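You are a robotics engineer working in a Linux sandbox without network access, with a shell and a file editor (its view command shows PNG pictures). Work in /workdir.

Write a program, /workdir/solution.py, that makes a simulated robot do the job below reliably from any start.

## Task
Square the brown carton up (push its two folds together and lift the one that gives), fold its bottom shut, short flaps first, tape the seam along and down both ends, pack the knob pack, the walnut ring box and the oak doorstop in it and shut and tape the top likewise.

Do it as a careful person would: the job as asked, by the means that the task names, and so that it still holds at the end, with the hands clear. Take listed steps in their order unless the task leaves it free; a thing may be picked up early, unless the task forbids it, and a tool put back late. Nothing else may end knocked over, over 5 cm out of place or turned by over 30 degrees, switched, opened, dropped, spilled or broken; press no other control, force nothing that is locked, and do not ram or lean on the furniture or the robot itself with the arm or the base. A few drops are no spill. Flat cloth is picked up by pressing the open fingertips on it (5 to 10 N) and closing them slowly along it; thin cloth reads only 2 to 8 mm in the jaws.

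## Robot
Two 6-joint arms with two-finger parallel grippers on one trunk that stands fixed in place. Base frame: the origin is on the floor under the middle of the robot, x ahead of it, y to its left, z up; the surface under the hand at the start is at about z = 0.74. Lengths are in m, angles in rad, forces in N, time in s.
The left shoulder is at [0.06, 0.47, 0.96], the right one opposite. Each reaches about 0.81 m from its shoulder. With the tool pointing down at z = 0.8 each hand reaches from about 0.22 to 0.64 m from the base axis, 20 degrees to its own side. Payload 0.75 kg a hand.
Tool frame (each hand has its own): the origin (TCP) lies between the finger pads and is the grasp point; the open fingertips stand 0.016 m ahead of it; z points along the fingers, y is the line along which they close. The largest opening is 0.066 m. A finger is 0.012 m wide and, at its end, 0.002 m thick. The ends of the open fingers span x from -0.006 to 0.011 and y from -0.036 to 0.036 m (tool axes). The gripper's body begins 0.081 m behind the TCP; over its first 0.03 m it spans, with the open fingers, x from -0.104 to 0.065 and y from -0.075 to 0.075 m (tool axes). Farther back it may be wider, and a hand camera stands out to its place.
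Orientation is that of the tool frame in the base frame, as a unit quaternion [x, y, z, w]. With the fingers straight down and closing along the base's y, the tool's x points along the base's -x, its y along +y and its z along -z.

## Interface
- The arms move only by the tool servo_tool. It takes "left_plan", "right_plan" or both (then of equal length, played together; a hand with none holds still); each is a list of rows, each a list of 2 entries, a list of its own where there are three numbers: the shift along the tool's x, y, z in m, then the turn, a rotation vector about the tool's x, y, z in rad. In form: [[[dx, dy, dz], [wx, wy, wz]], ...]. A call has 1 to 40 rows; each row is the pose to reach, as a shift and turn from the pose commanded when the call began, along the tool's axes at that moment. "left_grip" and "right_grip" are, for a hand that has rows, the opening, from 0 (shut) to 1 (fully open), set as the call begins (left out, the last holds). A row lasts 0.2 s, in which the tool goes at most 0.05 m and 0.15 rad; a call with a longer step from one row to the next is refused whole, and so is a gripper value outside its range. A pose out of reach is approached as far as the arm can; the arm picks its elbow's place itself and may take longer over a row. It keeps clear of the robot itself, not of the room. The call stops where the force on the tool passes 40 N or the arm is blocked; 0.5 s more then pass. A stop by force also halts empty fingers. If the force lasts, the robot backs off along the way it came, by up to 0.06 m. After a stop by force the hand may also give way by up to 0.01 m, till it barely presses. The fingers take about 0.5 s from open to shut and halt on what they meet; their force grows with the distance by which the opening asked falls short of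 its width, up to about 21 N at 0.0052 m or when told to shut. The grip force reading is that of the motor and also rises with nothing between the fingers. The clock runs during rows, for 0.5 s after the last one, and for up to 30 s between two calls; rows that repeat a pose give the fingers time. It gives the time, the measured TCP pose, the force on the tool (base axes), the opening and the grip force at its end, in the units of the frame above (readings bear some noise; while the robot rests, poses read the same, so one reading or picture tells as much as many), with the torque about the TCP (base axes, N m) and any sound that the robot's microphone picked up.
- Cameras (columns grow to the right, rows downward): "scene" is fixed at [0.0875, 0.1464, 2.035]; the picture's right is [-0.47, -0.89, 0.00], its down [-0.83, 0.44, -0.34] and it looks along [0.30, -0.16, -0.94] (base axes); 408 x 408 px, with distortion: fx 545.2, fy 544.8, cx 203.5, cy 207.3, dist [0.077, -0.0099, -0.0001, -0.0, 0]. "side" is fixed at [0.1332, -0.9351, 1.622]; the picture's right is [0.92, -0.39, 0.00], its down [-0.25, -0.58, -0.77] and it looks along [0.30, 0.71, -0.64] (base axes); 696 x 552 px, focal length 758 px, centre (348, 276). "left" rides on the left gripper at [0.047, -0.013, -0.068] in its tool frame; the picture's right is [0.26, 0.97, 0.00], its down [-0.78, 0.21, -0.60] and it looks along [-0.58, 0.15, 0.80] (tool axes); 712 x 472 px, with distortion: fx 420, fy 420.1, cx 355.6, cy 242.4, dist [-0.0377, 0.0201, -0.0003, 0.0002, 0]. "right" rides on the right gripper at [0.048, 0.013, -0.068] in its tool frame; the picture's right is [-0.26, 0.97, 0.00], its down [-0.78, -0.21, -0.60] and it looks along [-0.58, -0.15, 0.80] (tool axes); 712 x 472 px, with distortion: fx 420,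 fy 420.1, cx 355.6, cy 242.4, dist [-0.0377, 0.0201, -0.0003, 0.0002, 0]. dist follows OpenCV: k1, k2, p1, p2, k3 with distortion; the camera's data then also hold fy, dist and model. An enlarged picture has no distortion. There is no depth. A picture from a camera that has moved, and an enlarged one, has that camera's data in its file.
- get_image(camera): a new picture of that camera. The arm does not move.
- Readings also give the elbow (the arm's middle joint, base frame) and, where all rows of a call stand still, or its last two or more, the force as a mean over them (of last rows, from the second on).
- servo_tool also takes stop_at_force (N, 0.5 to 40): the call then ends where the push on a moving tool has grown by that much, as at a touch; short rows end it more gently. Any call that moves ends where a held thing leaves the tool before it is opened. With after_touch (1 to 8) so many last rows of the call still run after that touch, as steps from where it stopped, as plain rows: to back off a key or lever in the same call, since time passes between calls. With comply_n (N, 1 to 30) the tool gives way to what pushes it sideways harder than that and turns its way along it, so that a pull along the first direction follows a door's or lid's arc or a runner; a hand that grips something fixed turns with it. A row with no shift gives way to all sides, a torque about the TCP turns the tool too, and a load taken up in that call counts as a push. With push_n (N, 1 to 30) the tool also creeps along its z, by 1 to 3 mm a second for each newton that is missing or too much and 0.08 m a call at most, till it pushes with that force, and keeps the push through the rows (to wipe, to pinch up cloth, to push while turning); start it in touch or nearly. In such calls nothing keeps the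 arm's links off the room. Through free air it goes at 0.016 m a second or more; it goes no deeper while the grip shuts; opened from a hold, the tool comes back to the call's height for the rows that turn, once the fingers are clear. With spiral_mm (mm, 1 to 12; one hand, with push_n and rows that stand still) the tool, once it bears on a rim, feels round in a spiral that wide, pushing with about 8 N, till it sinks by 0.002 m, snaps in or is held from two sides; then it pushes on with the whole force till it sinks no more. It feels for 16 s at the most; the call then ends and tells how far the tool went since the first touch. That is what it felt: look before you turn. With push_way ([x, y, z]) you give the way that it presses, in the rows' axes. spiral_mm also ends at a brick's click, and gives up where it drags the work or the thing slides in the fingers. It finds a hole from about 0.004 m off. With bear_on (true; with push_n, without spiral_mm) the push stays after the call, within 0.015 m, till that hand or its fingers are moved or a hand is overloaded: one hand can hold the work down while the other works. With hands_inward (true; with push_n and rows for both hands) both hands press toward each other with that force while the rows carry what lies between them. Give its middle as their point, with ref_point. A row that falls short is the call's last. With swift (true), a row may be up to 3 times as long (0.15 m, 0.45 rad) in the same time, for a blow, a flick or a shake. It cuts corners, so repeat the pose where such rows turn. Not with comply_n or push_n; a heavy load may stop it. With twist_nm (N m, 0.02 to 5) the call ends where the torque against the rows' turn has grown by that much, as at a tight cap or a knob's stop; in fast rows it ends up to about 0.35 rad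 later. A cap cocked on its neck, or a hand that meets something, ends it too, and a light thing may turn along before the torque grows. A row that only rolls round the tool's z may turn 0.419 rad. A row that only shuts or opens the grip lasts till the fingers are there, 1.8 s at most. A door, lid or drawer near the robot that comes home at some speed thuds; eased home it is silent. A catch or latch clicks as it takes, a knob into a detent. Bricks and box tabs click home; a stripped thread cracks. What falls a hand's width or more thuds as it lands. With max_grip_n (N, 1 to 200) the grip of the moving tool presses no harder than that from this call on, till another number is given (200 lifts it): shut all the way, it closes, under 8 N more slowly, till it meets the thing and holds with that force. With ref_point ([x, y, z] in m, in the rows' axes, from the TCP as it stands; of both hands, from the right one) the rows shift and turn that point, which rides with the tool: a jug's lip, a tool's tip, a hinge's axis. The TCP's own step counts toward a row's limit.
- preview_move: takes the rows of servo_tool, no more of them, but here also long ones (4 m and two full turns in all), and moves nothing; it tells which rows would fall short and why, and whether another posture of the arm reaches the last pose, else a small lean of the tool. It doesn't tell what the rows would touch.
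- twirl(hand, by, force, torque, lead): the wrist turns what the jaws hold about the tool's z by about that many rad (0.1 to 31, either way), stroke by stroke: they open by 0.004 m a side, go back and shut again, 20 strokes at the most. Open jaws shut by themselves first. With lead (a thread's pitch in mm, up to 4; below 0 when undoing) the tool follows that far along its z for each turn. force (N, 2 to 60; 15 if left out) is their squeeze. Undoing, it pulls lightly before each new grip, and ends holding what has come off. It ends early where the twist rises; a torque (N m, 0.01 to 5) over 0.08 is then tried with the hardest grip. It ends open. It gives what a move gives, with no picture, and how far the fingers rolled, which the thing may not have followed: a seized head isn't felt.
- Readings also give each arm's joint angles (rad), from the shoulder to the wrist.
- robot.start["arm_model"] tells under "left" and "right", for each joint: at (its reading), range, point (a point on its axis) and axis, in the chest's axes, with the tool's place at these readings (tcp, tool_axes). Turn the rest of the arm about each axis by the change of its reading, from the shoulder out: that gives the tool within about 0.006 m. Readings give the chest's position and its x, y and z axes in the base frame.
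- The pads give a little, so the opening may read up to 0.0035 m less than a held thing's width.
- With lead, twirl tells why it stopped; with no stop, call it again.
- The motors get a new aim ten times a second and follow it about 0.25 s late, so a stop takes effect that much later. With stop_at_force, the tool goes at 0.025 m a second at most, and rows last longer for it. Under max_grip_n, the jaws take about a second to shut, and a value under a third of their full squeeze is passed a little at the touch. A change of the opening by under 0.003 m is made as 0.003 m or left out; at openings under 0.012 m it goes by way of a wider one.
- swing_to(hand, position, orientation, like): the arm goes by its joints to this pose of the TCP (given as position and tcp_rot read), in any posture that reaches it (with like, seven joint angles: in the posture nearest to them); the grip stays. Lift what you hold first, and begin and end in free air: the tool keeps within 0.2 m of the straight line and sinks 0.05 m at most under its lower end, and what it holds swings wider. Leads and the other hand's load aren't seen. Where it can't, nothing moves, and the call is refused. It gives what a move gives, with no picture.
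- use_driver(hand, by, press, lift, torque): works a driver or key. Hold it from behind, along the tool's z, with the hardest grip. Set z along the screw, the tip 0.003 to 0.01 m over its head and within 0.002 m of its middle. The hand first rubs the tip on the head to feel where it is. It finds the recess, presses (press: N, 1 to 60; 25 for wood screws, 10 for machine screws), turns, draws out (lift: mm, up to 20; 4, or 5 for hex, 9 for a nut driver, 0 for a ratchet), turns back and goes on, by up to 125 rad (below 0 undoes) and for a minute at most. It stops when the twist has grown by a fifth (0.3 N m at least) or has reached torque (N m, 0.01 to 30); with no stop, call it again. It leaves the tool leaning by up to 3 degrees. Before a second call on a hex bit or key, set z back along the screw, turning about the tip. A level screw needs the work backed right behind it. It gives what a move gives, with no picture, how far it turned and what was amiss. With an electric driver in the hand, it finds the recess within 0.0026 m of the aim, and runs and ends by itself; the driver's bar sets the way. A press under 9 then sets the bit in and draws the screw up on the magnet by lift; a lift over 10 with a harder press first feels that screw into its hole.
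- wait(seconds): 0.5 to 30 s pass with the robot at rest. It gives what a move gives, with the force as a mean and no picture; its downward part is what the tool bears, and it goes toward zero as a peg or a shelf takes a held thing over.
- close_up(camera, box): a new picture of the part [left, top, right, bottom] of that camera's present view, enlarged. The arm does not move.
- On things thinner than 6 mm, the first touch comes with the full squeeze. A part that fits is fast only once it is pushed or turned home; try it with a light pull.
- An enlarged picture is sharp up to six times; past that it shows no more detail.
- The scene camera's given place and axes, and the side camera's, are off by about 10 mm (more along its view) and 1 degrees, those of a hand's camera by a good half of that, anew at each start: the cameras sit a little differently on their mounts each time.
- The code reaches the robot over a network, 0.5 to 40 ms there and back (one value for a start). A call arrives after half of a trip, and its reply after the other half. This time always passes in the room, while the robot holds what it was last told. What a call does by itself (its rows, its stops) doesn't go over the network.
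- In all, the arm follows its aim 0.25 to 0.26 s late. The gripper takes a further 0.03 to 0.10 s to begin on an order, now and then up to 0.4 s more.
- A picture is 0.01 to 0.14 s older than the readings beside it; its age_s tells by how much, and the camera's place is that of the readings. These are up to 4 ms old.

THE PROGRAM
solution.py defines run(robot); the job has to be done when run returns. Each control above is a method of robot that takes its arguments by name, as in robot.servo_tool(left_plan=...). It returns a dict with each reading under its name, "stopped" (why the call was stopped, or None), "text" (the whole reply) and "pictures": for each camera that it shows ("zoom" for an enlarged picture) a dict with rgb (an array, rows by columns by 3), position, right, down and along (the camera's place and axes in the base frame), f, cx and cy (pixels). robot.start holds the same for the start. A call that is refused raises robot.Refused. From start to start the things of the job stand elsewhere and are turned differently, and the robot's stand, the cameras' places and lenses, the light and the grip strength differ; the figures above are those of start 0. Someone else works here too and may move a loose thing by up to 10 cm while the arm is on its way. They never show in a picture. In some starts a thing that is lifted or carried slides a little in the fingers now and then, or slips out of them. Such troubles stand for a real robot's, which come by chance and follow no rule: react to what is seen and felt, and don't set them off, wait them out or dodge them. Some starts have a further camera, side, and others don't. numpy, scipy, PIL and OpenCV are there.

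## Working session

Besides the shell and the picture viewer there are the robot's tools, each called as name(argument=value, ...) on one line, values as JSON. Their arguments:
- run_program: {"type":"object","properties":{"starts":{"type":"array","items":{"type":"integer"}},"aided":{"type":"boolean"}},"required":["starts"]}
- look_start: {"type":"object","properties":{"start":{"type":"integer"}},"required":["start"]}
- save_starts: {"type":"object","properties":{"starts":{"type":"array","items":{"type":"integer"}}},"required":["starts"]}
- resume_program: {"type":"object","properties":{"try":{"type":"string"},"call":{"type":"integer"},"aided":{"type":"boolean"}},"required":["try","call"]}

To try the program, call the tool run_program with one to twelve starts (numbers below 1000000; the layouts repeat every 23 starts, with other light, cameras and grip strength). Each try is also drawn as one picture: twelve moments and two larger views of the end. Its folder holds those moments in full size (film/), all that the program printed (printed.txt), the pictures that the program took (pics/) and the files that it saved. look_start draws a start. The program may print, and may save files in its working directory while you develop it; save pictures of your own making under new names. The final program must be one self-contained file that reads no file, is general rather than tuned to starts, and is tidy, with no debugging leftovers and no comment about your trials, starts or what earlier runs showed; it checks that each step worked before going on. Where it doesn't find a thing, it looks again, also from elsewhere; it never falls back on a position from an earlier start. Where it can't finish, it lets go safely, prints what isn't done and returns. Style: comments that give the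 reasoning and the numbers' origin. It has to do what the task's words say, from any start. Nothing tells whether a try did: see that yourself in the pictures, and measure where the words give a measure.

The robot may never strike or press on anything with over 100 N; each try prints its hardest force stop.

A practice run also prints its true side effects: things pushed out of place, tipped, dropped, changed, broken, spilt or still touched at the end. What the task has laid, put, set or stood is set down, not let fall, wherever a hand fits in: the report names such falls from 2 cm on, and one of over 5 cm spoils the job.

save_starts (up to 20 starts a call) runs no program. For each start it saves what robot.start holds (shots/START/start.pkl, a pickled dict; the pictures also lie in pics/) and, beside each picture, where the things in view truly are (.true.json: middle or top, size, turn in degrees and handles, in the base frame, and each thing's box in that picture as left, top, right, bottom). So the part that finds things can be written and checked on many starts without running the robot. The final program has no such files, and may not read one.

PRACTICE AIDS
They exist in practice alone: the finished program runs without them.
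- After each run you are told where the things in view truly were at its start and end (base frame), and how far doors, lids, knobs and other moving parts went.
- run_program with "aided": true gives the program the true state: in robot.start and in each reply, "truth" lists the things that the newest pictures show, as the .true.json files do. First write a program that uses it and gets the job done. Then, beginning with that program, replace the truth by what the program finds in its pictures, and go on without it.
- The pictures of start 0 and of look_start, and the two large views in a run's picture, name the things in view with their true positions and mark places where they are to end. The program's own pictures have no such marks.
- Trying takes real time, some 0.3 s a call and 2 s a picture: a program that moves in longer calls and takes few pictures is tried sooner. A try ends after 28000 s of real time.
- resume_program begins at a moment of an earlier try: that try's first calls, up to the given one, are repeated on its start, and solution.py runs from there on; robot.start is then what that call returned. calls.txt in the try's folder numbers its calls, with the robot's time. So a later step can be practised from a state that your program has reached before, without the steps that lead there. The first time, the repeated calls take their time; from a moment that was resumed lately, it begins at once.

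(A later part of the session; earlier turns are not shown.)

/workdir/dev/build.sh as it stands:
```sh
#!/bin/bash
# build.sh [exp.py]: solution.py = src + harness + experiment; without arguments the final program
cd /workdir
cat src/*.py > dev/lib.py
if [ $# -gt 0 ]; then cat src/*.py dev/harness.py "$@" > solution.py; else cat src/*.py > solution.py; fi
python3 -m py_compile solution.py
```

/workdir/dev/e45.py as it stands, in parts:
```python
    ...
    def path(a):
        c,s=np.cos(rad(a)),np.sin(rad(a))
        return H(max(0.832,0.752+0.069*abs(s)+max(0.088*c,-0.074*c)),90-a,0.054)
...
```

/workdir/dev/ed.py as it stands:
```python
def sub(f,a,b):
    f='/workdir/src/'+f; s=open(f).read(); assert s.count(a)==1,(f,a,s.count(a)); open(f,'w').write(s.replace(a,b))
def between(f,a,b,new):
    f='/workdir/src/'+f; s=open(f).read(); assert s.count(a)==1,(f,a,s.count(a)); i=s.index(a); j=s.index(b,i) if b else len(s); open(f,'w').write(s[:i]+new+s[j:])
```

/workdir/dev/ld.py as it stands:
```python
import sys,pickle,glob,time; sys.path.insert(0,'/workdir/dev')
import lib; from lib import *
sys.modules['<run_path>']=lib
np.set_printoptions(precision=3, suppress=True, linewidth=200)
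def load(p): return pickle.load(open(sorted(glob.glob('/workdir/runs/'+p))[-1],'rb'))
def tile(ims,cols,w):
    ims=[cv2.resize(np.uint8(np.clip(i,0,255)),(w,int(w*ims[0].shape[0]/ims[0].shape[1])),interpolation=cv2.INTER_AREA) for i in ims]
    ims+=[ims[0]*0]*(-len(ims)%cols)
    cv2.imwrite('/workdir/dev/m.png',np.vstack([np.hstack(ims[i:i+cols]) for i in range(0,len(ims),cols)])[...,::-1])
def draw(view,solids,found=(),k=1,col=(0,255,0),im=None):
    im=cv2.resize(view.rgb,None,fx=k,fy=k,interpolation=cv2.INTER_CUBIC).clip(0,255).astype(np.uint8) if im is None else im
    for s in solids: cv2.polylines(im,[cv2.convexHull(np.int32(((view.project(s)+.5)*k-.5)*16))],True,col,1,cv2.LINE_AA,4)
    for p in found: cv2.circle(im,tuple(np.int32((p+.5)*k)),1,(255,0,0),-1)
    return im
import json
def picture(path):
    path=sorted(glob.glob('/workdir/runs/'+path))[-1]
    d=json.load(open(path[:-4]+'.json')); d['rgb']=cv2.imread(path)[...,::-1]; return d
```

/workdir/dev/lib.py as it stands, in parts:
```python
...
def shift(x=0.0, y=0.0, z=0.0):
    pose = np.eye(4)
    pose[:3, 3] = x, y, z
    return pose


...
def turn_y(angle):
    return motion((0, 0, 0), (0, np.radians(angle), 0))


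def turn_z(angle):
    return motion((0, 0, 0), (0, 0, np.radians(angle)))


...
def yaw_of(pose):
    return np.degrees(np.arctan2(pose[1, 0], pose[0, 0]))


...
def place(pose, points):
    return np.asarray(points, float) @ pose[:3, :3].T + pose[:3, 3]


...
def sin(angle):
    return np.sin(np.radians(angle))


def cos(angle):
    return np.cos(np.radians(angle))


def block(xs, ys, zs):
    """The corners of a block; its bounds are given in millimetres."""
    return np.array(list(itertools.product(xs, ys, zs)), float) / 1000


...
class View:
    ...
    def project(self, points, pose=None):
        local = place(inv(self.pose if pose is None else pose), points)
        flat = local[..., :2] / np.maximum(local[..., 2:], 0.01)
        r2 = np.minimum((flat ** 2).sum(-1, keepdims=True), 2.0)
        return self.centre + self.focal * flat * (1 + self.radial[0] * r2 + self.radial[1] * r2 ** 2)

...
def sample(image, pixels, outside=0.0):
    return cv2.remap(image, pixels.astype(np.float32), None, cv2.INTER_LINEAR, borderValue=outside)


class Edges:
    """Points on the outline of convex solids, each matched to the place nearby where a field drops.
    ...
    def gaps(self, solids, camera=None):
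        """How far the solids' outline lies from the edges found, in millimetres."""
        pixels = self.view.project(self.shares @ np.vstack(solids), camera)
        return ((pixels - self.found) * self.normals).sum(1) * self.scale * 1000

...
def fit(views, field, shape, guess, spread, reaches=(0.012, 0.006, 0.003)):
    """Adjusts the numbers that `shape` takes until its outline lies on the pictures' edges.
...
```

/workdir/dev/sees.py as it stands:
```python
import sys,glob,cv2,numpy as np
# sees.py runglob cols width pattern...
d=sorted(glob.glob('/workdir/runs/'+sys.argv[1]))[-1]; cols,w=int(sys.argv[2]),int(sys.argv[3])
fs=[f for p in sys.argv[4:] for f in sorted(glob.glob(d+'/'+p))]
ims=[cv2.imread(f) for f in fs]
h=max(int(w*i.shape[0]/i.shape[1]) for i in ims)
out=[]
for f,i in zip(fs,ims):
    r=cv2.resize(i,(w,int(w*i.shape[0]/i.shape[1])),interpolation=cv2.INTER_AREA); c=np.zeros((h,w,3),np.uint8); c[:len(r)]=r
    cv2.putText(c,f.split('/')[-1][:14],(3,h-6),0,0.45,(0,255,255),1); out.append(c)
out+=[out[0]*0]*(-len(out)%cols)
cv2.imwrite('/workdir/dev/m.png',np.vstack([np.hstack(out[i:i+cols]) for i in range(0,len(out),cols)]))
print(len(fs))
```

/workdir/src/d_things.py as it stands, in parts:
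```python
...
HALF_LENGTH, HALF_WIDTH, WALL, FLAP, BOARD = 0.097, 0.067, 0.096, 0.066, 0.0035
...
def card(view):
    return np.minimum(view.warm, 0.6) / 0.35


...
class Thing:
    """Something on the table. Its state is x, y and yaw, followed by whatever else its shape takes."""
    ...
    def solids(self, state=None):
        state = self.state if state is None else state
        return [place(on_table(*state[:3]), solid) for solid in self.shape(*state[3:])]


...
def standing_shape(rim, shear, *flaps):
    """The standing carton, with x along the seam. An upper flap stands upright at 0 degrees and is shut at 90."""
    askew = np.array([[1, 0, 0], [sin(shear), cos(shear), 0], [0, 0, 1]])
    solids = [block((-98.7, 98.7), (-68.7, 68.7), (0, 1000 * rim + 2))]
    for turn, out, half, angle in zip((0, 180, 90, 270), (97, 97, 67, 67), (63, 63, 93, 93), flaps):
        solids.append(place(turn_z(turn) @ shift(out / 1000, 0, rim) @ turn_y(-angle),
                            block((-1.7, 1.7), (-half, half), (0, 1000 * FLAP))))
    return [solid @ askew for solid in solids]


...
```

```bash
cd /workdir; cut -c1-170 runs/085_start13/printed.txt | head -70; ls runs/085_start13 | head -80; cat > dev/t9.py <<'E'
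from ld import *
V,pose,rim=load('085*/tape.pkl')
tile([v.rgb for v in V[1:]]+[cv2.resize(V[0].rgb,(712,472))],2,712)
E
cd dev; python3 t9.py
```

```text
381 see carton [366 -39] [-37   4  93  90  76  79] 0.79 1.00 | ([0.326, -0.091], -37.0)
388 see carton [366 -38] [-37   4  94  90  76  79] 0.76 1.00 | ([0.326, -0.091], -37.0)
389 see knob p [ 554 -340] [120] 0.96 1.00 | ([0.556, -0.341], -60.0)
390 see oak do [536 224] [-1] 0.99 1.00 | ([0.538, 0.222], -1.0)
391 see walnut [563 155] [0] 0.98 1.00 | ([0.566, 0.153], 1.0)
394 see carton [366 -38] [-36   4 100  90  75  78] 0.83 1.00 | ([0.326, -0.091], -37.0)
403 see carton [359 -30] [ 0  0 90 90 90 83] 0.74 1.00 | ([0.358, -0.098], 0.0)
404 see knob p [ 554 -340] [120] 0.99 1.00 | ([0.556, -0.341], -60.0)
405 see oak do [536 224] [-1] 0.98 1.00 | ([0.538, 0.222], -1.0)
406 see walnut [563 155] [0] 0.98 1.00 | ([0.566, 0.153], 1.0)
412 see carton [359 -30] [ 0  0 89 90 90 80] 0.77 1.00 | ([0.358, -0.098], 0.0)
417 clamped : 372 -97 854 0 90 W 87.2 bb90 fb90 lb90 rb90 | l -14 -16 0 w24 | r -13 14 0 w24
419 rolled : 378 -98 801 179 90 W 87.2 bb90 fb90 lb90 rb90 | l -16 -16 4 w23 | r -14 14 3 w23
423 see carton [369 -29] [-1 -3  5 -1  2  3] 0.90 1.00 | ([0.372, -0.097], 179.0)
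== over 423
424 see carton [369 -29] [-1 -3  5 -2  3  3] 0.88 1.00 | ([0.372, -0.097], 179.0)
425 see knob p [ 554 -340] [120] 0.98 1.00 | ([0.556, -0.341], -60.0)
426 see oak do [536 224] [-1] 0.99 1.00 | ([0.538, 0.222], -1.0)
427 see walnut [563 155] [0] 0.98 1.00 | ([0.566, 0.153], 1.0)
431 see knob p [ 556 -342] [120] 1.00 0.52 | ([0.556, -0.341], -60.0)
444 hold seat [ 1 -1  3  0 -1 -1] 0.77 ['0.023', '0.048']
447 see carton [369 -29] [-2 -4  5 -2  2  0] 0.95 0.67 | ([0.372, -0.097], 179.0)
448 hold seat [-1  0  1  1  0  0] 0.92 ['0.023', '0.048']
456 stow : 372 -97 790 179 90 W 87.2 bb90 fb90 lb90 rb90 | l -3 0 6 w23 | r 1 1 2 w48
458 stow : 372 -97 790 179 90 W 87.2 bb90 fb90 lb90 rb90 | l -3 0 6 w23 | r 0 1 -1 w48
460 stow : 372 -97 790 179 90 W 87.2 bb90 fb90 lb90 rb90 | l -3 0 6 w23 | r 0 0 0 w48
462 stow : 372 -97 790 179 90 W 87.2 bb90 fb90 lb90 rb90 | l -3 0 6 w23 | r 1 1 0 w48
465 packed : 372 -97 790 179 90 W 87.2 bb90 fb90 lb90 rb90 | l -3 0 6 w23 | r 6 -1 19 w60
== packed 466
468 see carton [369 -29] [-1 -3  5 -2  2  3] 0.90 1.00 | ([0.372, -0.097], 179.0)
469 see oak do [536 224] [-1] 1.00 1.00 | ([0.538, 0.222], -1.0)
470 see walnut [563 155] [0] 0.98 1.00 | ([0.566, 0.153], 1.0)
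471 see oak do [536 224] [-1] 0.99 1.00 | ([0.538, 0.222], -1.0)
473 see oak do [537 222] [0] 0.95 0.91 | ([0.538, 0.222], -1.0)
483 hold seat [ 0  2  4 -2  0 -1] 0.96 ['0.038', '0.060']
488 hold seat [-1 -1  0 -1  1  0] 0.93 ['0.038', '0.060']
498 see oak do [502 221] [180] 0.99 1.00 | ([0.504, 0.219], -180.0)
499 see walnut [563 155] [1] 0.99 1.00 | ([0.566, 0.153], 1.0)
502 see oak do [503 218] [179] 1.00 0.38 | ([0.504, 0.219], -180.0)
512 hold seat [ 0  1 -4  0  1  0] 0.98 ['0.037', '0.060']
514 see carton [369 -29] [-1 -3  5 -1  2  3] 0.89 0.49 | ([0.372, -0.097], 179.0)
515 hold seat [-8  0  0  0 -1  0] 0.41 ['0.037', '0.060']
523 stow : 372 -97 790 179 90 W 87.2 bb90 fb90 lb90 rb90 | l -2 3 -9 w37 | r 0 -1 5 w60
526 stow : 372 -97 790 179 90 W 87.2 bb90 fb90 lb90 rb90 | l -1 -1 2 w37 | r 0 -1 5 w60
529 stow : 372 -97 790 179 90 W 87.2 bb90 fb90 lb90 rb90 | l 1 0 0 w37 | r 0 -1 5 w60
532 stow : 372 -97 790 179 90 W 87.2 bb90 fb90 lb90 rb90 | l 0 0 1 w37 | r 0 -1 5 w60
535 packed : 372 -97 790 179 90 W 87.2 bb90 fb90 lb90 rb90 | l -3 0 4 w48 | r 0 -1 5 w60
== packed 536
538 see carton [369 -29] [-1 -3  5 -2  2  3] 0.86 1.00 | ([0.372, -0.097], 179.0)
539 see walnut [563 155] [1] 0.99 1.00 | ([0.566, 0.153], 1.0)
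541 see walnut [564 156] [1] 0.98 0.67 | ([0.566, 0.153], 1.0)
551 hold seat [4 1 7 0 0 0] 1.00 ['0.053', '0.060']
554 see carton [369 -29] [-1 -3  5 -1  2  3] 0.94 0.63 | ([0.372, -0.097], 179.0)
555 hold seat [-1  1  0  0  4  0] 0.57 ['0.053', '0.060']
563 stow : 372 -97 790 179 90 W 87.2 bb90 fb90 lb90 rb90 | l 1 0 1 w53 | r 0 -1 5 w60
566 stow : 372 -97 790 179 90 W 87.2 bb90 fb90 lb90 rb90 | l 0 0 0 w53 | r 0 -1 5 w60
572 stow : 372 -97 790 179 90 W 87.2 bb90 fb90 lb90 rb90 | l -1 2 -5 w53 | r 0 -1 5 w60
575 stow : 372 -97 790 179 90 W 87.2 bb90 fb90 lb90 rb90 | l 1 0 1 w53 | r 0 -1 5 w60
578 packed : 372 -97 790 179 90 W 87.2 bb90 fb90 lb90 rb90 | l 3 3 16 w64 | r 0 -1 5 w60
== packed 579
at_423.pkl
at_466.pkl
at_536.pkl
at_579.pkl
calls.txt
film
film.png
pics
printed.txt
see_381_0.jpg
see_388_0.jpg
see_389_0.jpg
see_390_0.jpg
see_391_0.jpg
see_394_0.jpg
see_403_0.jpg
see_404_0.jpg
see_405_0.jpg
see_406_0.jpg
see_412_0.jpg
see_423_0.jpg
see_424_0.jpg
see_425_0.jpg
see_426_0.jpg
see_427_0.jpg
see_431_0.jpg
see_447_0.jpg
see_468_0.jpg
see_469_0.jpg
see_470_0.jpg
see_471_0.jpg
see_473_0.jpg
see_498_0.jpg
see_499_0.jpg
see_502_0.jpg
see_514_0.jpg
see_538_0.jpg
see_539_0.jpg
see_541_0.jpg
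see_554_0.jpg
shot_467_0.jpg
shot_537_0.jpg
shot_580_0.jpg
solution.py
tape.pkl
```

View /workdir/dev/m.png

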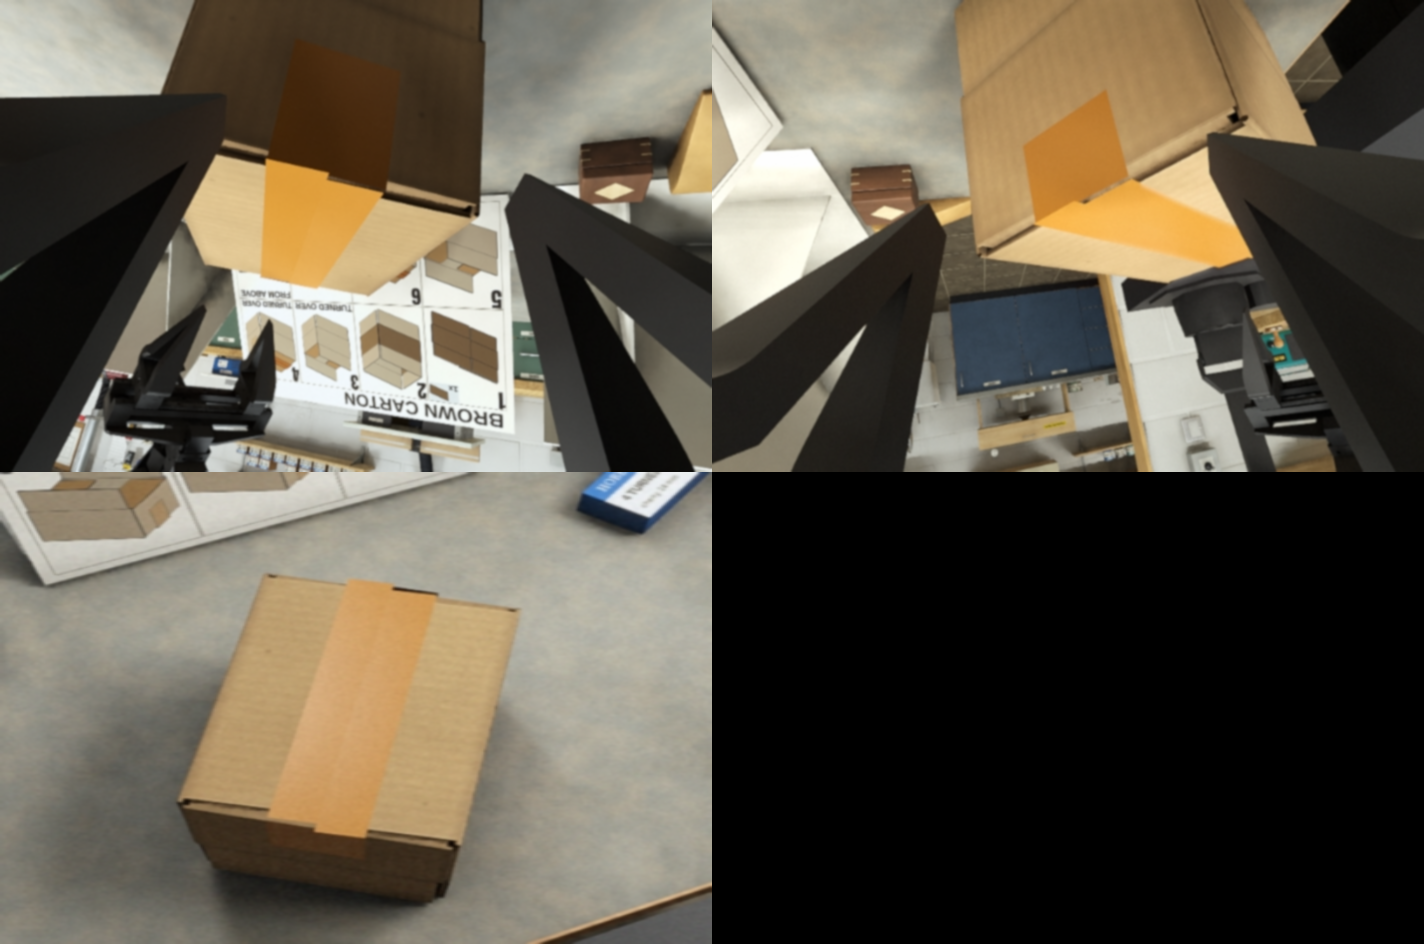

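```bash
cd /workdir/dev; cat > t9.py <<'E'
from ld import *
V,pose,rim=load('085*/tape.pkl')
def prof(v,pts):
    out=[]
    for f in (v.warm,v.red,v.light):
        g=lambda ys: np.nanmedian(sample(f,v.project(place(pose,pts[:,None]+np.array([(0,y,0) for y in ys]))),np.nan),axis=1)
        out.append((g([0.008,0.012,0.016])-g([0.036,0.042,0.048]),g([-0.008,-0.012,-0.016])-g([-0.036,-0.042,-0.048])))
    return out
top=np.array([(x,0,rim+0.002) for x in np.arange(-0.09,0.091,0.015)])
for nm,v,pts in (('top',V[0],top),('near',V[1],np.array([(-0.0987,0,rim-d) for d in np.arange(0.005,0.095,0.005)])),('far',V[2],np.array([(0.0987,0,rim-d) for d in np.arange(0.005,0.095,0.005)]))):
    print(nm)
    for k,(a,b) in zip('wrl',prof(v,pts)): print(k,np.round(a*100).astype(int),np.round(b*100).astype(int))
E
python3 t9.py
```

```text
top
w [10 18 12  8  6  6  6  9 10 14 16 23 29] [32 27 21 19 16 17 16 19 21 24 28 31 34]
r [ 4  9  8  6  6  6  5  6  6  7  8 10 11] [13 11 10  9  9  9  9 10 10 11 12 13 12]
l [67  1  3  6  6  6  5  3  4  5  3  0 -3] [-5 -4 -2 -2 -1 -1 -1 -2 -4 -5 -7 -9  4]
near
w [72 70 65 63 61 58 54 49 49 48 48  6 -2 -2 -2 -1 -1 -1] [                 102                  102                   86                   79                   69                   69                   66                   65                   59
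                   60                   60                   34                   -1                   -2                   -2 -9223372036854775808 -9223372036854775808 -9223372036854775808]
r [25 23 23 22 21 22 20 20 20 19 19  3  0 -1 -1 -1 -1  0] [                  30                   31                   27                   25                   23                   23                   23                   22                   22
                   22                   22                   13                    0                    0                   -1 -9223372036854775808 -9223372036854775808 -9223372036854775808]
l [ -6 -12  -9  -8  -3  -3   3   4   4   5   1   7   7   4   1  -3  -7  -6] [                  -3                   -3                  -11                  -18                  -20                  -20                  -19                  -21                  -19
                  -19                  -18                  -15                   -7                   -8                   -5 -9223372036854775808 -9223372036854775808 -9223372036854775808]
far
w [81 70 67 63 65 64 65 17  0  0  0  1  1  1  2  1  1  1] [                  68                   66                   62                   60                   61                   62                   63                    0                   -1
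                   -1                    0                    0                    0                    1                   -1 -9223372036854775808 -9223372036854775808 -9223372036854775808]
r [23 21 21 20 20 20 20  7  1  1  1  0  0  0  1  0  0  1] [                  19                   19                   18                   18                   18                   18                   19                    0                    0
                   -1                    0                    0                    0                    0                    0 -9223372036854775808 -9223372036854775808 -9223372036854775808]
l [-24 -18 -19 -19 -21 -21 -19  -7  -3  -3  -2  -3  -4  -4  -3  -4  -4  -8] [                 -11                  -13                  -10                   -9                   -8                   -8                   -9                    8                    9
                   10                    8                    9                    6                    3                    3 -9223372036854775808 -9223372036854775808 -9223372036854775808]/workdir/dev/t9.py:6: RuntimeWarning: All-NaN slice encountered
  g=lambda ys: np.nanmedian(sample(f,v.project(place(pose,pts[:,None]+np.array([(0,y,0) for y in ys]))),np.nan),axis=1)
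/workdir/dev/t9.py:12: RuntimeWarning: invalid value encountered in cast
  for k,(a,b) in zip('wrl',prof(v,pts)): print(k,np.round(a*100).astype(int),np.round(b*100).astype(int))
```

View /workdir/runs/085_start13/shot_580_0.jpg

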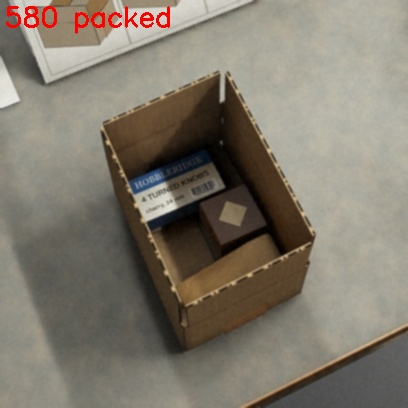

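```bash
cd /workdir; ls runs/00[1-3]*/pics | head -60; cat shots/13/pics/*scene.true.json | python3 -c "
import json,sys
for t in json.load(sys.stdin): print({k:v for k,v in t.items() if k!='box'})" | cut -c1-260
```

```text
000_left.json
000_left.png
000_right.json
000_right.png
000_scene.json
000_scene.png
000_side.json
000_side.png
002_zoom.json
002_zoom.png
003_zoom.json
003_zoom.png
004_zoom.json
004_zoom.png
005_zoom.json
005_zoom.png
006_zoom.json
006_zoom.pngTraceback (most recent call last):
  File "<string>", line 3, in <module>
    for t in json.load(sys.stdin): print({k:v for k,v in t.items() if k!='box'})
                                                         ^^^^^^^
AttributeError: 'str' object has no attribute 'items'
```

```bash
cd /workdir; python3 dev/sees.py '001*' 3 520 'pics/00[2-6]_zoom.png'; python3 -c "
import json
d=json.load(open('shots/13/pics/'+[f for f in __import__('os').listdir('shots/13/pics') if 'scene.true' in f][0]))
print(d.keys())
for t in d['things']: print({k:v for k,v in t.items() if k!='box'})" | cut -c1-250
```

```text
dict_keys(['time_s', 'things'])
{'name': 'brown carton', 'centre': [0.39, -0.09, 0.742], 'size': [0.19, 0.096, 0.004], 'yaw': -90.0, 'tilt': 0, 'foot_top_z': [0.74, 0.743]}
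{'name': 'knob pack', 'centre': [0.55, 0.005, 0.756], 'size': [0.095, 0.05, 0.032], 'yaw': 97.0, 'tilt': 0, 'foot_top_z': [0.74, 0.772]}
{'name': 'brown carton inside', 'top': [0.348, -0.09, 0.808], 'size': [0.178, 0.118], 'yaw': -90.0}
{'name': 'walnut ring box', 'centre': [0.393, 0.183, 0.759], 'size': [0.054, 0.054, 0.038], 'yaw': 20.0, 'tilt': 0, 'foot_top_z': [0.74, 0.778]}
{'name': 'oak doorstop', 'centre': [0.466, 0.117, 0.757], 'size': [0.11, 0.038, 0.034], 'yaw': 88.0, 'tilt': 0, 'foot_top_z': [0.74, 0.774]}
{'name': 'brown carton front bottom flap', 'centre': [0.309, -0.09, 0.742], 'handles': [[0.284, -0.059, 0.742]], 'moves': 'turns', 'axis': [0.0, 1.0, 0.0], 'pivot': [0.342, -0.09, 0.742], 'now': 0.0, 'shut_open': [90.0, 0.0]}
{'name': 'brown carton left bottom flap', 'centre': [0.313, -0.06, 0.748], 'handles': [[0.288, -0.081, 0.749]], 'moves': 'turns', 'axis': [0.0, -1.0, 0.03], 'pivot': [0.346, -0.06, 0.748], 'now': 0.0, 'shut_open': [90.0, 0.0]}
{'name': 'brown carton back bottom flap', 'centre': [0.309, -0.22, 0.75], 'handles': [[0.284, -0.251, 0.75]], 'moves': 'turns', 'axis': [0.0, -1.0, 0.0], 'pivot': [0.342, -0.22, 0.75], 'now': 0.0, 'shut_open': [90.0, 0.0]}
{'name': 'brown carton left wall', 'centre': [0.39, -0.06, 0.748], 'moves': 'turns', 'axis': [-1.0, 0.0, 0.0], 'pivot': [0.39, -0.125, 0.748], 'now': 2.0, 'shut_open': [90.0, 0.0]}
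{'name': 'brown carton back wall', 'centre': [0.39, -0.22, 0.75], 'moves': 'turns', 'axis': [-1.0, 0.0, 0.0], 'pivot': [0.39, -0.315, 0.748], 'now': 178.0, 'shut_open': [90.0, 0.0]}
{'name': 'brown carton left top flap', 'centre': [0.467, -0.06, 0.748], 'handles': [[0.492, -0.06, 0.748]], 'moves': 'turns', 'axis': [0.0, 1.0, -0.03], 'pivot': [0.434, -0.06, 0.748], 'now': 0.0, 'shut_open': [90.0, 0.0]}
{'name': 'brown carton front top flap', 'centre': [0.471, -0.09, 0.742], 'handles': [[0.496, -0.09, 0.742]], 'moves': 'turns', 'axis': [0.0, -1.0, 0.0], 'pivot': [0.438, -0.09, 0.742], 'now': 0.0, 'shut_open': [90.0, 0.0]}
{'name': 'brown carton back top flap', 'centre': [0.471, -0.22, 0.75], 'handles': [[0.496, -0.22, 0.75]], 'moves': 'turns', 'axis': [0.0, 1.0, 0.0], 'pivot': [0.438, -0.22, 0.75], 'now': 0.0, 'shut_open': [90.0, 0.0]}
{'name': 'red tape gun', 'centre': [0.434, -0.461, 0.769], 'size': [0.307, 0.125, 0.058], 'yaw': 10.0, 'tilt': 0, 'foot_top_z': [0.74, 0.798], 'handles': [[0.345, -0.494, 0.769]]}
{'name': 'carton leaflet', 'centre': [0.719, -0.155, 0.873], 'size': [0.42, 0.193, 0.265], 'yaw': -90.0, 'tilt': 0, 'foot_top_z': [0.74, 1.005]}Traceback (most recent call last):
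  File "/workdir/dev/sees.py", line 3, in <module>
    d=sorted(glob.glob('/workdir/runs/'+sys.argv[1]))[-1]; cols,w=int(sys.argv[2]),int(sys.argv[3])
      ~~~~~~~~~~~~~~~~~~~~~~~~~~~~~~~~~~~~~~~~~~~~~~~^^^^
IndexError: list index out of range
```

View /workdir/dev/m.png

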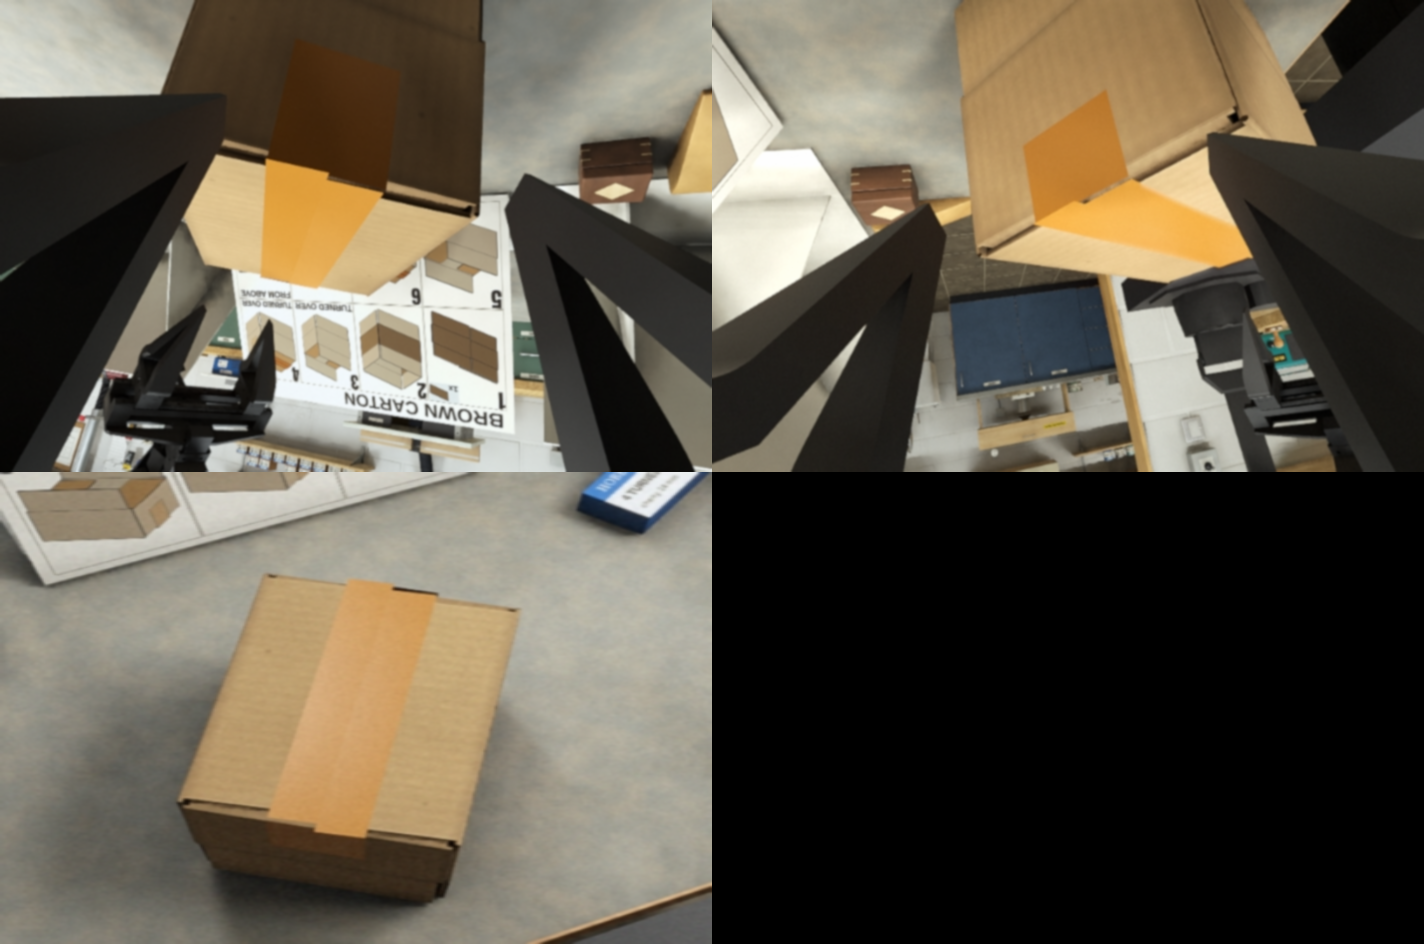

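```bash
cd /workdir; ls runs | head -4; ls pics | head; python3 dev/sees.py '002*' 3 520 'pics/00[2-6]_zoom.png'
```

```text
003_start0
004_start0
005_start0
006_start0Traceback (most recent call last):
  File "/workdir/dev/sees.py", line 3, in <module>
    d=sorted(glob.glob('/workdir/runs/'+sys.argv[1]))[-1]; cols,w=int(sys.argv[2]),int(sys.argv[3])
      ~~~~~~~~~~~~~~~~~~~~~~~~~~~~~~~~~~~~~~~~~~~~~~~^^^^
IndexError: list index out of range
```

View /workdir/dev/m.png

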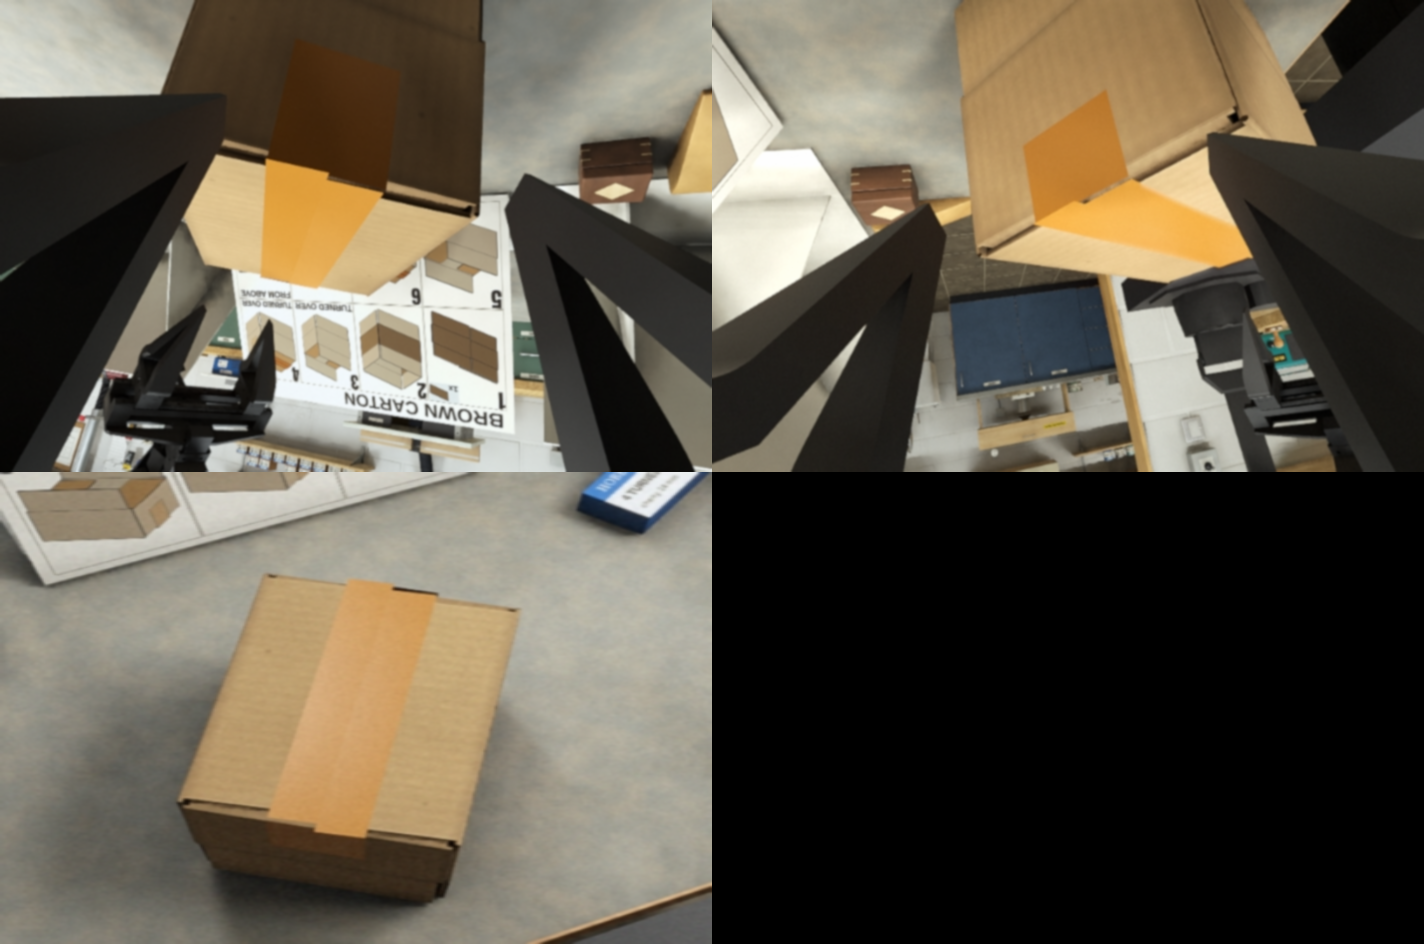

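```bash
cd /workdir; python3 dev/sees.py '003*' 3 460 'pics/00[2-6]_zoom.png' && echo ok
```

```text
5
ok
```

View /workdir/dev/m.png

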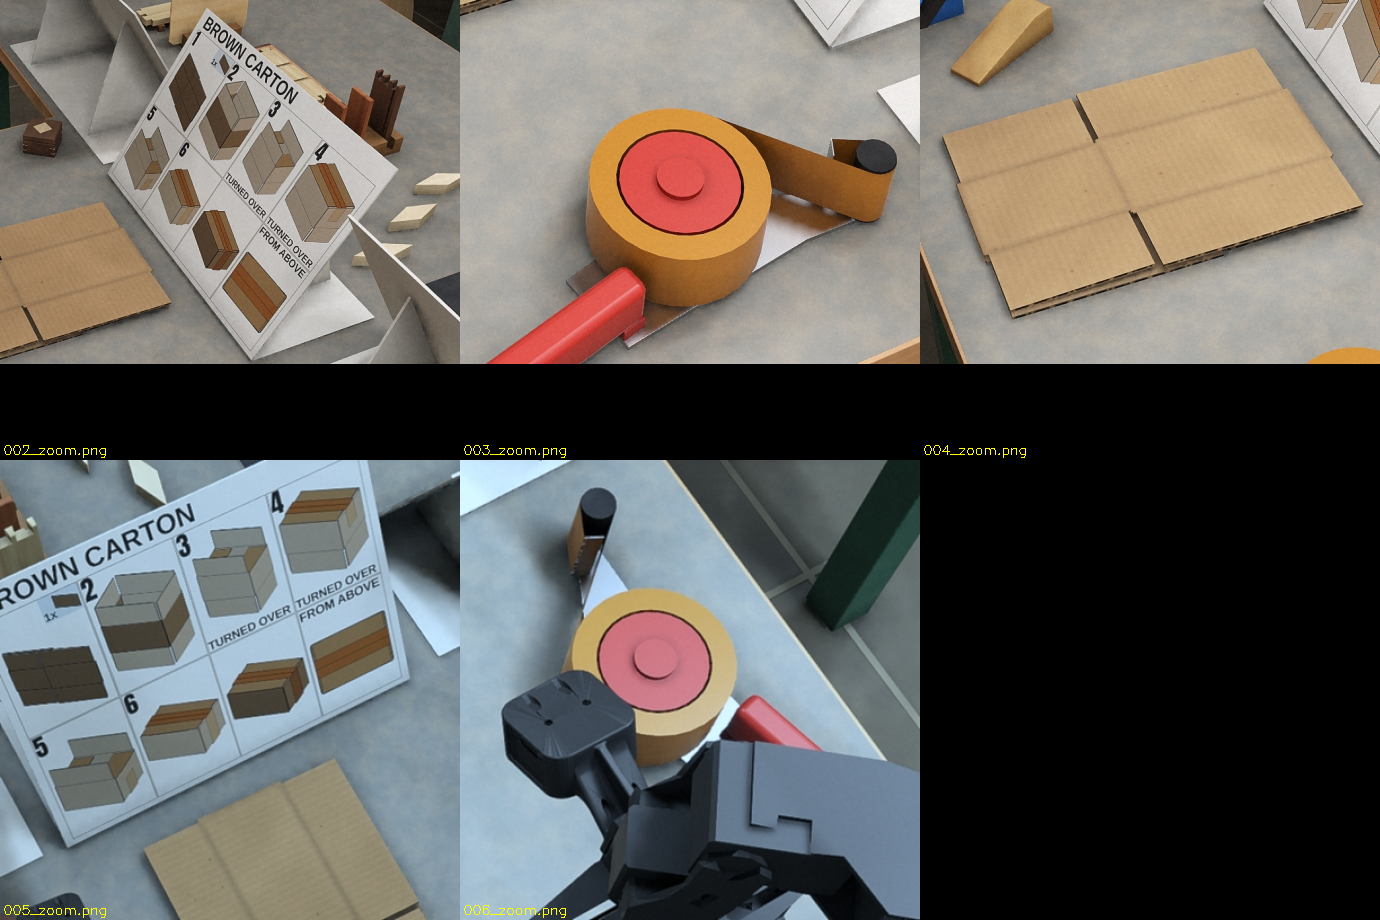

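```bash
cd /workdir; python3 dev/sees.py '085*' 3 460 'see_381*' 'see_403*' 'see_412*' && echo ok
```

```text
3
ok
```

View /workdir/dev/m.png

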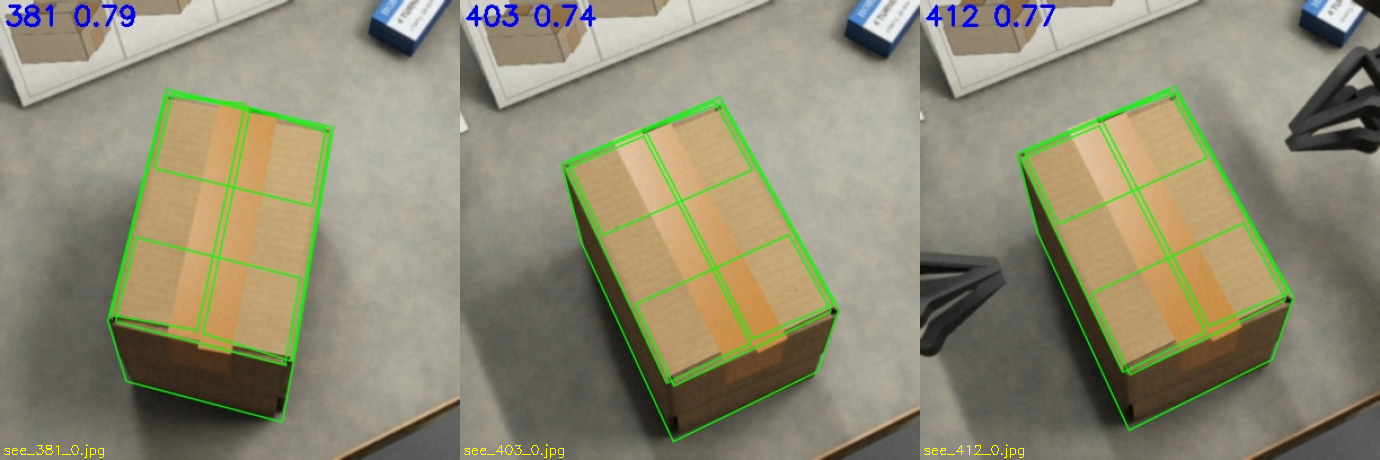

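```bash
cd /workdir; cat dev/ed.py; python3 - <<'E'
import sys; sys.path.insert(0,'dev')
from ed import *
sub('src/d_things.py','''    solids = [block((-98.7, 98.7), (-68.7, 68.7), (0, 1000 * rim + 2))]
''','''    solids = [np.vstack([block((-95 + cut, 95 - cut), (-68.5, 68.5), (z,)) for cut, z in levels]
                        + [block((-98.5, 98.5), (-65 + cut, 65 - cut), (z,)) for cut, z in levels])]
''')
sub('src/d_things.py','''    askew = np.array([[1, 0, 0], [sin(shear), cos(shear), 0], [0, 0, 1]])
''','''    askew = np.array([[1, 0, 0], [sin(shear), cos(shear), 0], [0, 0, 1]])
    levels = (2, 0), (0, 1000 * rim)     # the boards do not meet at the corners, the flaps still less than the walls
''')
E
dev/build.sh; cd dev; cat > t9.py <<'E'
from ld import *
V,pose,rim=load('085*/tape.pkl')
t=Thing("carton", partial(standing_shape, rim), 180, (*pose[:2, 3], yaw_of(pose), 0, 90,90,90,90),[3] + [5] * 4)
s,sup,ins=fit(V[:1],card,t.solids,t.state,t.spread); print(s,sup,ins)
e=Edges(V[0],card(V[0]),t.solids(s),0.003); print(e.expected,len(e.found),np.round(e.gaps(t.solids(s)),1))
tile([draw(V[0],t.solids(s),e.found,k=2)],1,800)
E
python3 t9.py
```

```text
def sub(f,a,b):
    f='/workdir/src/'+f; s=open(f).read(); assert s.count(a)==1,(f,a,s.count(a)); open(f,'w').write(s.replace(a,b))
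def between(f,a,b,new):
    f='/workdir/src/'+f; s=open(f).read(); assert s.count(a)==1,(f,a,s.count(a)); i=s.index(a); j=s.index(b,i) if b else len(s); open(f,'w').write(s[:i]+new+s[j:])
[  0.366  -0.039 -36.648   3.739  93.957  90.     75.761  79.729] 0.7801418439716312 1.0
418 379 [ 0.8  1.2  0.8  0.8  0.6  0.5  0.6  0.6  0.6  0.5  0.5  0.6  0.6  0.6  0.5  0.5  0.6  0.5  0.5  0.4  0.4  0.3  0.3  0.1  0.1  0.2  0.2 -0.   0.  -0.  -0.1 -0.1 -0.1  0.1  0.1  0.  -0.  -0.1 -0.
 -0.  -0.  -0.2 -0.4 -0.2 -0.1 -0.1 -0.1 -0.1 -0.2 -0.2 -0.1 -0.1 -0.2 -0.2 -0.2 -0.  -0.1  0.2  1.2  1.   0.9  0.9  0.9  0.9  0.9  1.   1.1  1.3  1.6  2.1  2.1  2.1  1.6  0.8  1.1  1.   0.9  0.4
  0.6  0.7  1.   0.8  0.6  0.5  0.3  0.3  0.2  0.3  0.4  0.7  0.3  0.3  0.3  0.1  0.2  0.3  0.1 -0.2  0.2 -0.2 -0.4  0.  -0.1 -0.5 -0.3 -0.2 -0.2  1.   3.7  3.5  3.4  2.6  1.6  1.6  1.6  1.6  1.6
  1.8  1.7  1.8  1.5  1.7  1.7  0.1  0.2  0.1  0.2  0.1  0.2  0.1  0.1  0.2  0.1  0.1  0.1 -0.   0.   0.1  0.1  0.1  0.1  0.2 -0.  -0.   0.  -0.  -0.2  0.   0.1  0.1  0.   0.1  0.2  0.2  0.3  0.4
  0.4  0.3  0.3  0.5  0.5  0.5  0.5  0.5  0.5  0.5  0.5  0.5  0.5  0.5  0.5  0.3  0.3  0.3  0.4  0.4  0.3  0.4  0.3  0.7  3.8  3.7  3.7  3.6  3.5  3.6  3.6  3.4 -1.  -1.2 -1.4 -1.6 -1.7 -2.  -1.7
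  0.2  0.4  0.3  0.2  0.1  0.  -0.   0.5  2.8  2.8  2.8  2.7  2.6  2.6  2.6  2.5  2.5  2.5  2.5  2.5  2.5  2.4  2.6  2.5  2.4  2.2  2.1  2.1  2.   1.9  1.9  1.9  1.8 -2.8 -3.7 -2.1 -1.3 -1.4 -1.5
 -1.6 -1.7 -1.7  0.4  1.2  1.1  1.1  1.   0.9  0.9  0.9  0.8  0.8  0.8  0.8  0.8 -1.2 -1.3 -1.2 -1.3 -1.2 -1.2 -1.2 -1.3 -1.2 -1.3 -1.4 -1.3 -1.3 -1.2 -1.4 -1.4 -1.5 -1.2 -1.3 -1.2 -1.1 -1.1 -1.
 -1.  -0.9 -0.9 -1.  -1.  -0.8 -0.8 -0.8 -0.8 -0.8 -0.8 -0.8 -0.8 -0.8 -0.8 -0.8 -0.8 -0.8 -1.  -1.  -0.9 -0.8 -0.9 -1.  -0.9 -1.  -0.7  1.6  1.9  2.1  2.6  3.   3.3  3.3 -0.4 -0.2  0.   0.3  0.5
 -1.  -0.5 -0.6 -0.7 -0.8 -0.8 -0.7 -0.8 -0.8 -0.9 -0.8 -0.8 -0.8 -0.9 -0.9 -0.9 -0.9 -0.9 -1.  -1.  -0.9 -1.  -1.  -1.1 -1.1 -1.3 -1.2 -1.5 -1.4 -1.5 -1.6 -1.5 -1.6 -1.3 -1.4 -1.5 -1.6 -1.5 -1.5
 -1.5 -1.7 -1.9 -1.7 -1.6 -1.6 -1.6 -1.6 -1.7 -1.7 -1.6 -1.6 -1.7 -1.7 -1.7 -1.6 -1.6  0.8  0.5  0.2 -0.1 -0.6 -0.9 -1.1 -0.1  1.3  0.9  0.7]Traceback (most recent call last):
  File "<stdin>", line 3, in <module>
  File "/workdir/dev/ed.py", line 2, in sub
    f='/workdir/src/'+f; s=open(f).read(); assert s.count(a)==1,(f,a,s.count(a)); open(f,'w').write(s.replace(a,b))
                           ~~~~^^^
FileNotFoundError: [Errno 2] No such file or directory: '/workdir/src/src/d_things.py'
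```

View /workdir/dev/m.png

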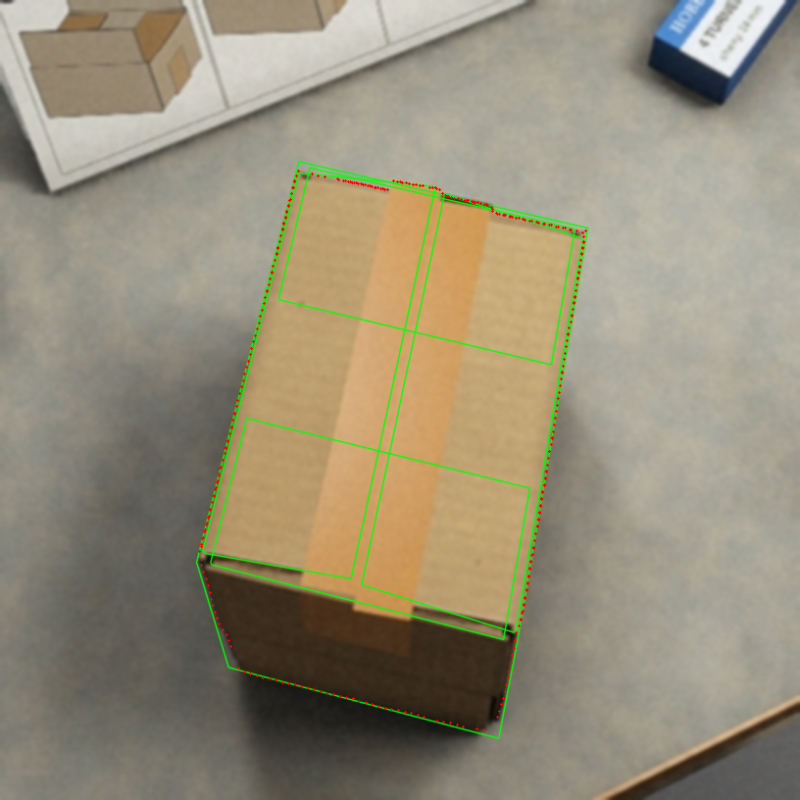

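```bash
cd /workdir; python3 - <<'E'
import sys; sys.path.insert(0,'dev')
from ed import *
between('d_things.py','def standing_shape','class Plan','''def standing_shape(rim, shear, *flaps):
    """The standing carton, with x along the seam. An upper flap stands upright at 0 degrees and is shut at 90."""
    # The boards do not meet at the corners, the flaps still less than the walls. The short flaps fold a board lower.
    low = rim - BOARD
    solids = [np.vstack([block((-95, 95), (-68.5, 68.5), (1000 * rim,)), block((-93, 93), (-68.5, 68.5), (0,)),
                         block((-98.5, 98.5), (-65, 65), (1000 * low,)), block((-98.5, 98.5), (-63, 63), (0,))])]
    creases = [(0, HALF_LENGTH, low, 63), (180, HALF_LENGTH, low, 63), (90, HALF_WIDTH, rim, 93), (270, HALF_WIDTH, rim, 93)]
    for (turn, out, height, half), angle in zip(creases, flaps):
        solids.append(place(turn_z(turn) @ shift(out, 0, height) @ turn_y(-angle),
                            block((-1.7, 1.7), (-half, half), (0, 1000 * FLAP))))
    return [solid @ np.array([[1, 0, 0], [sin(shear), cos(shear), 0], [0, 0, 1]]) for solid in solids]


''')
E
dev/build.sh; cd dev; python3 t9.py | head -1
```

```text
[  0.366  -0.038 -36.646   2.723  90.306  90.     75.969  80.198] 0.9245283018867926 1.0
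```

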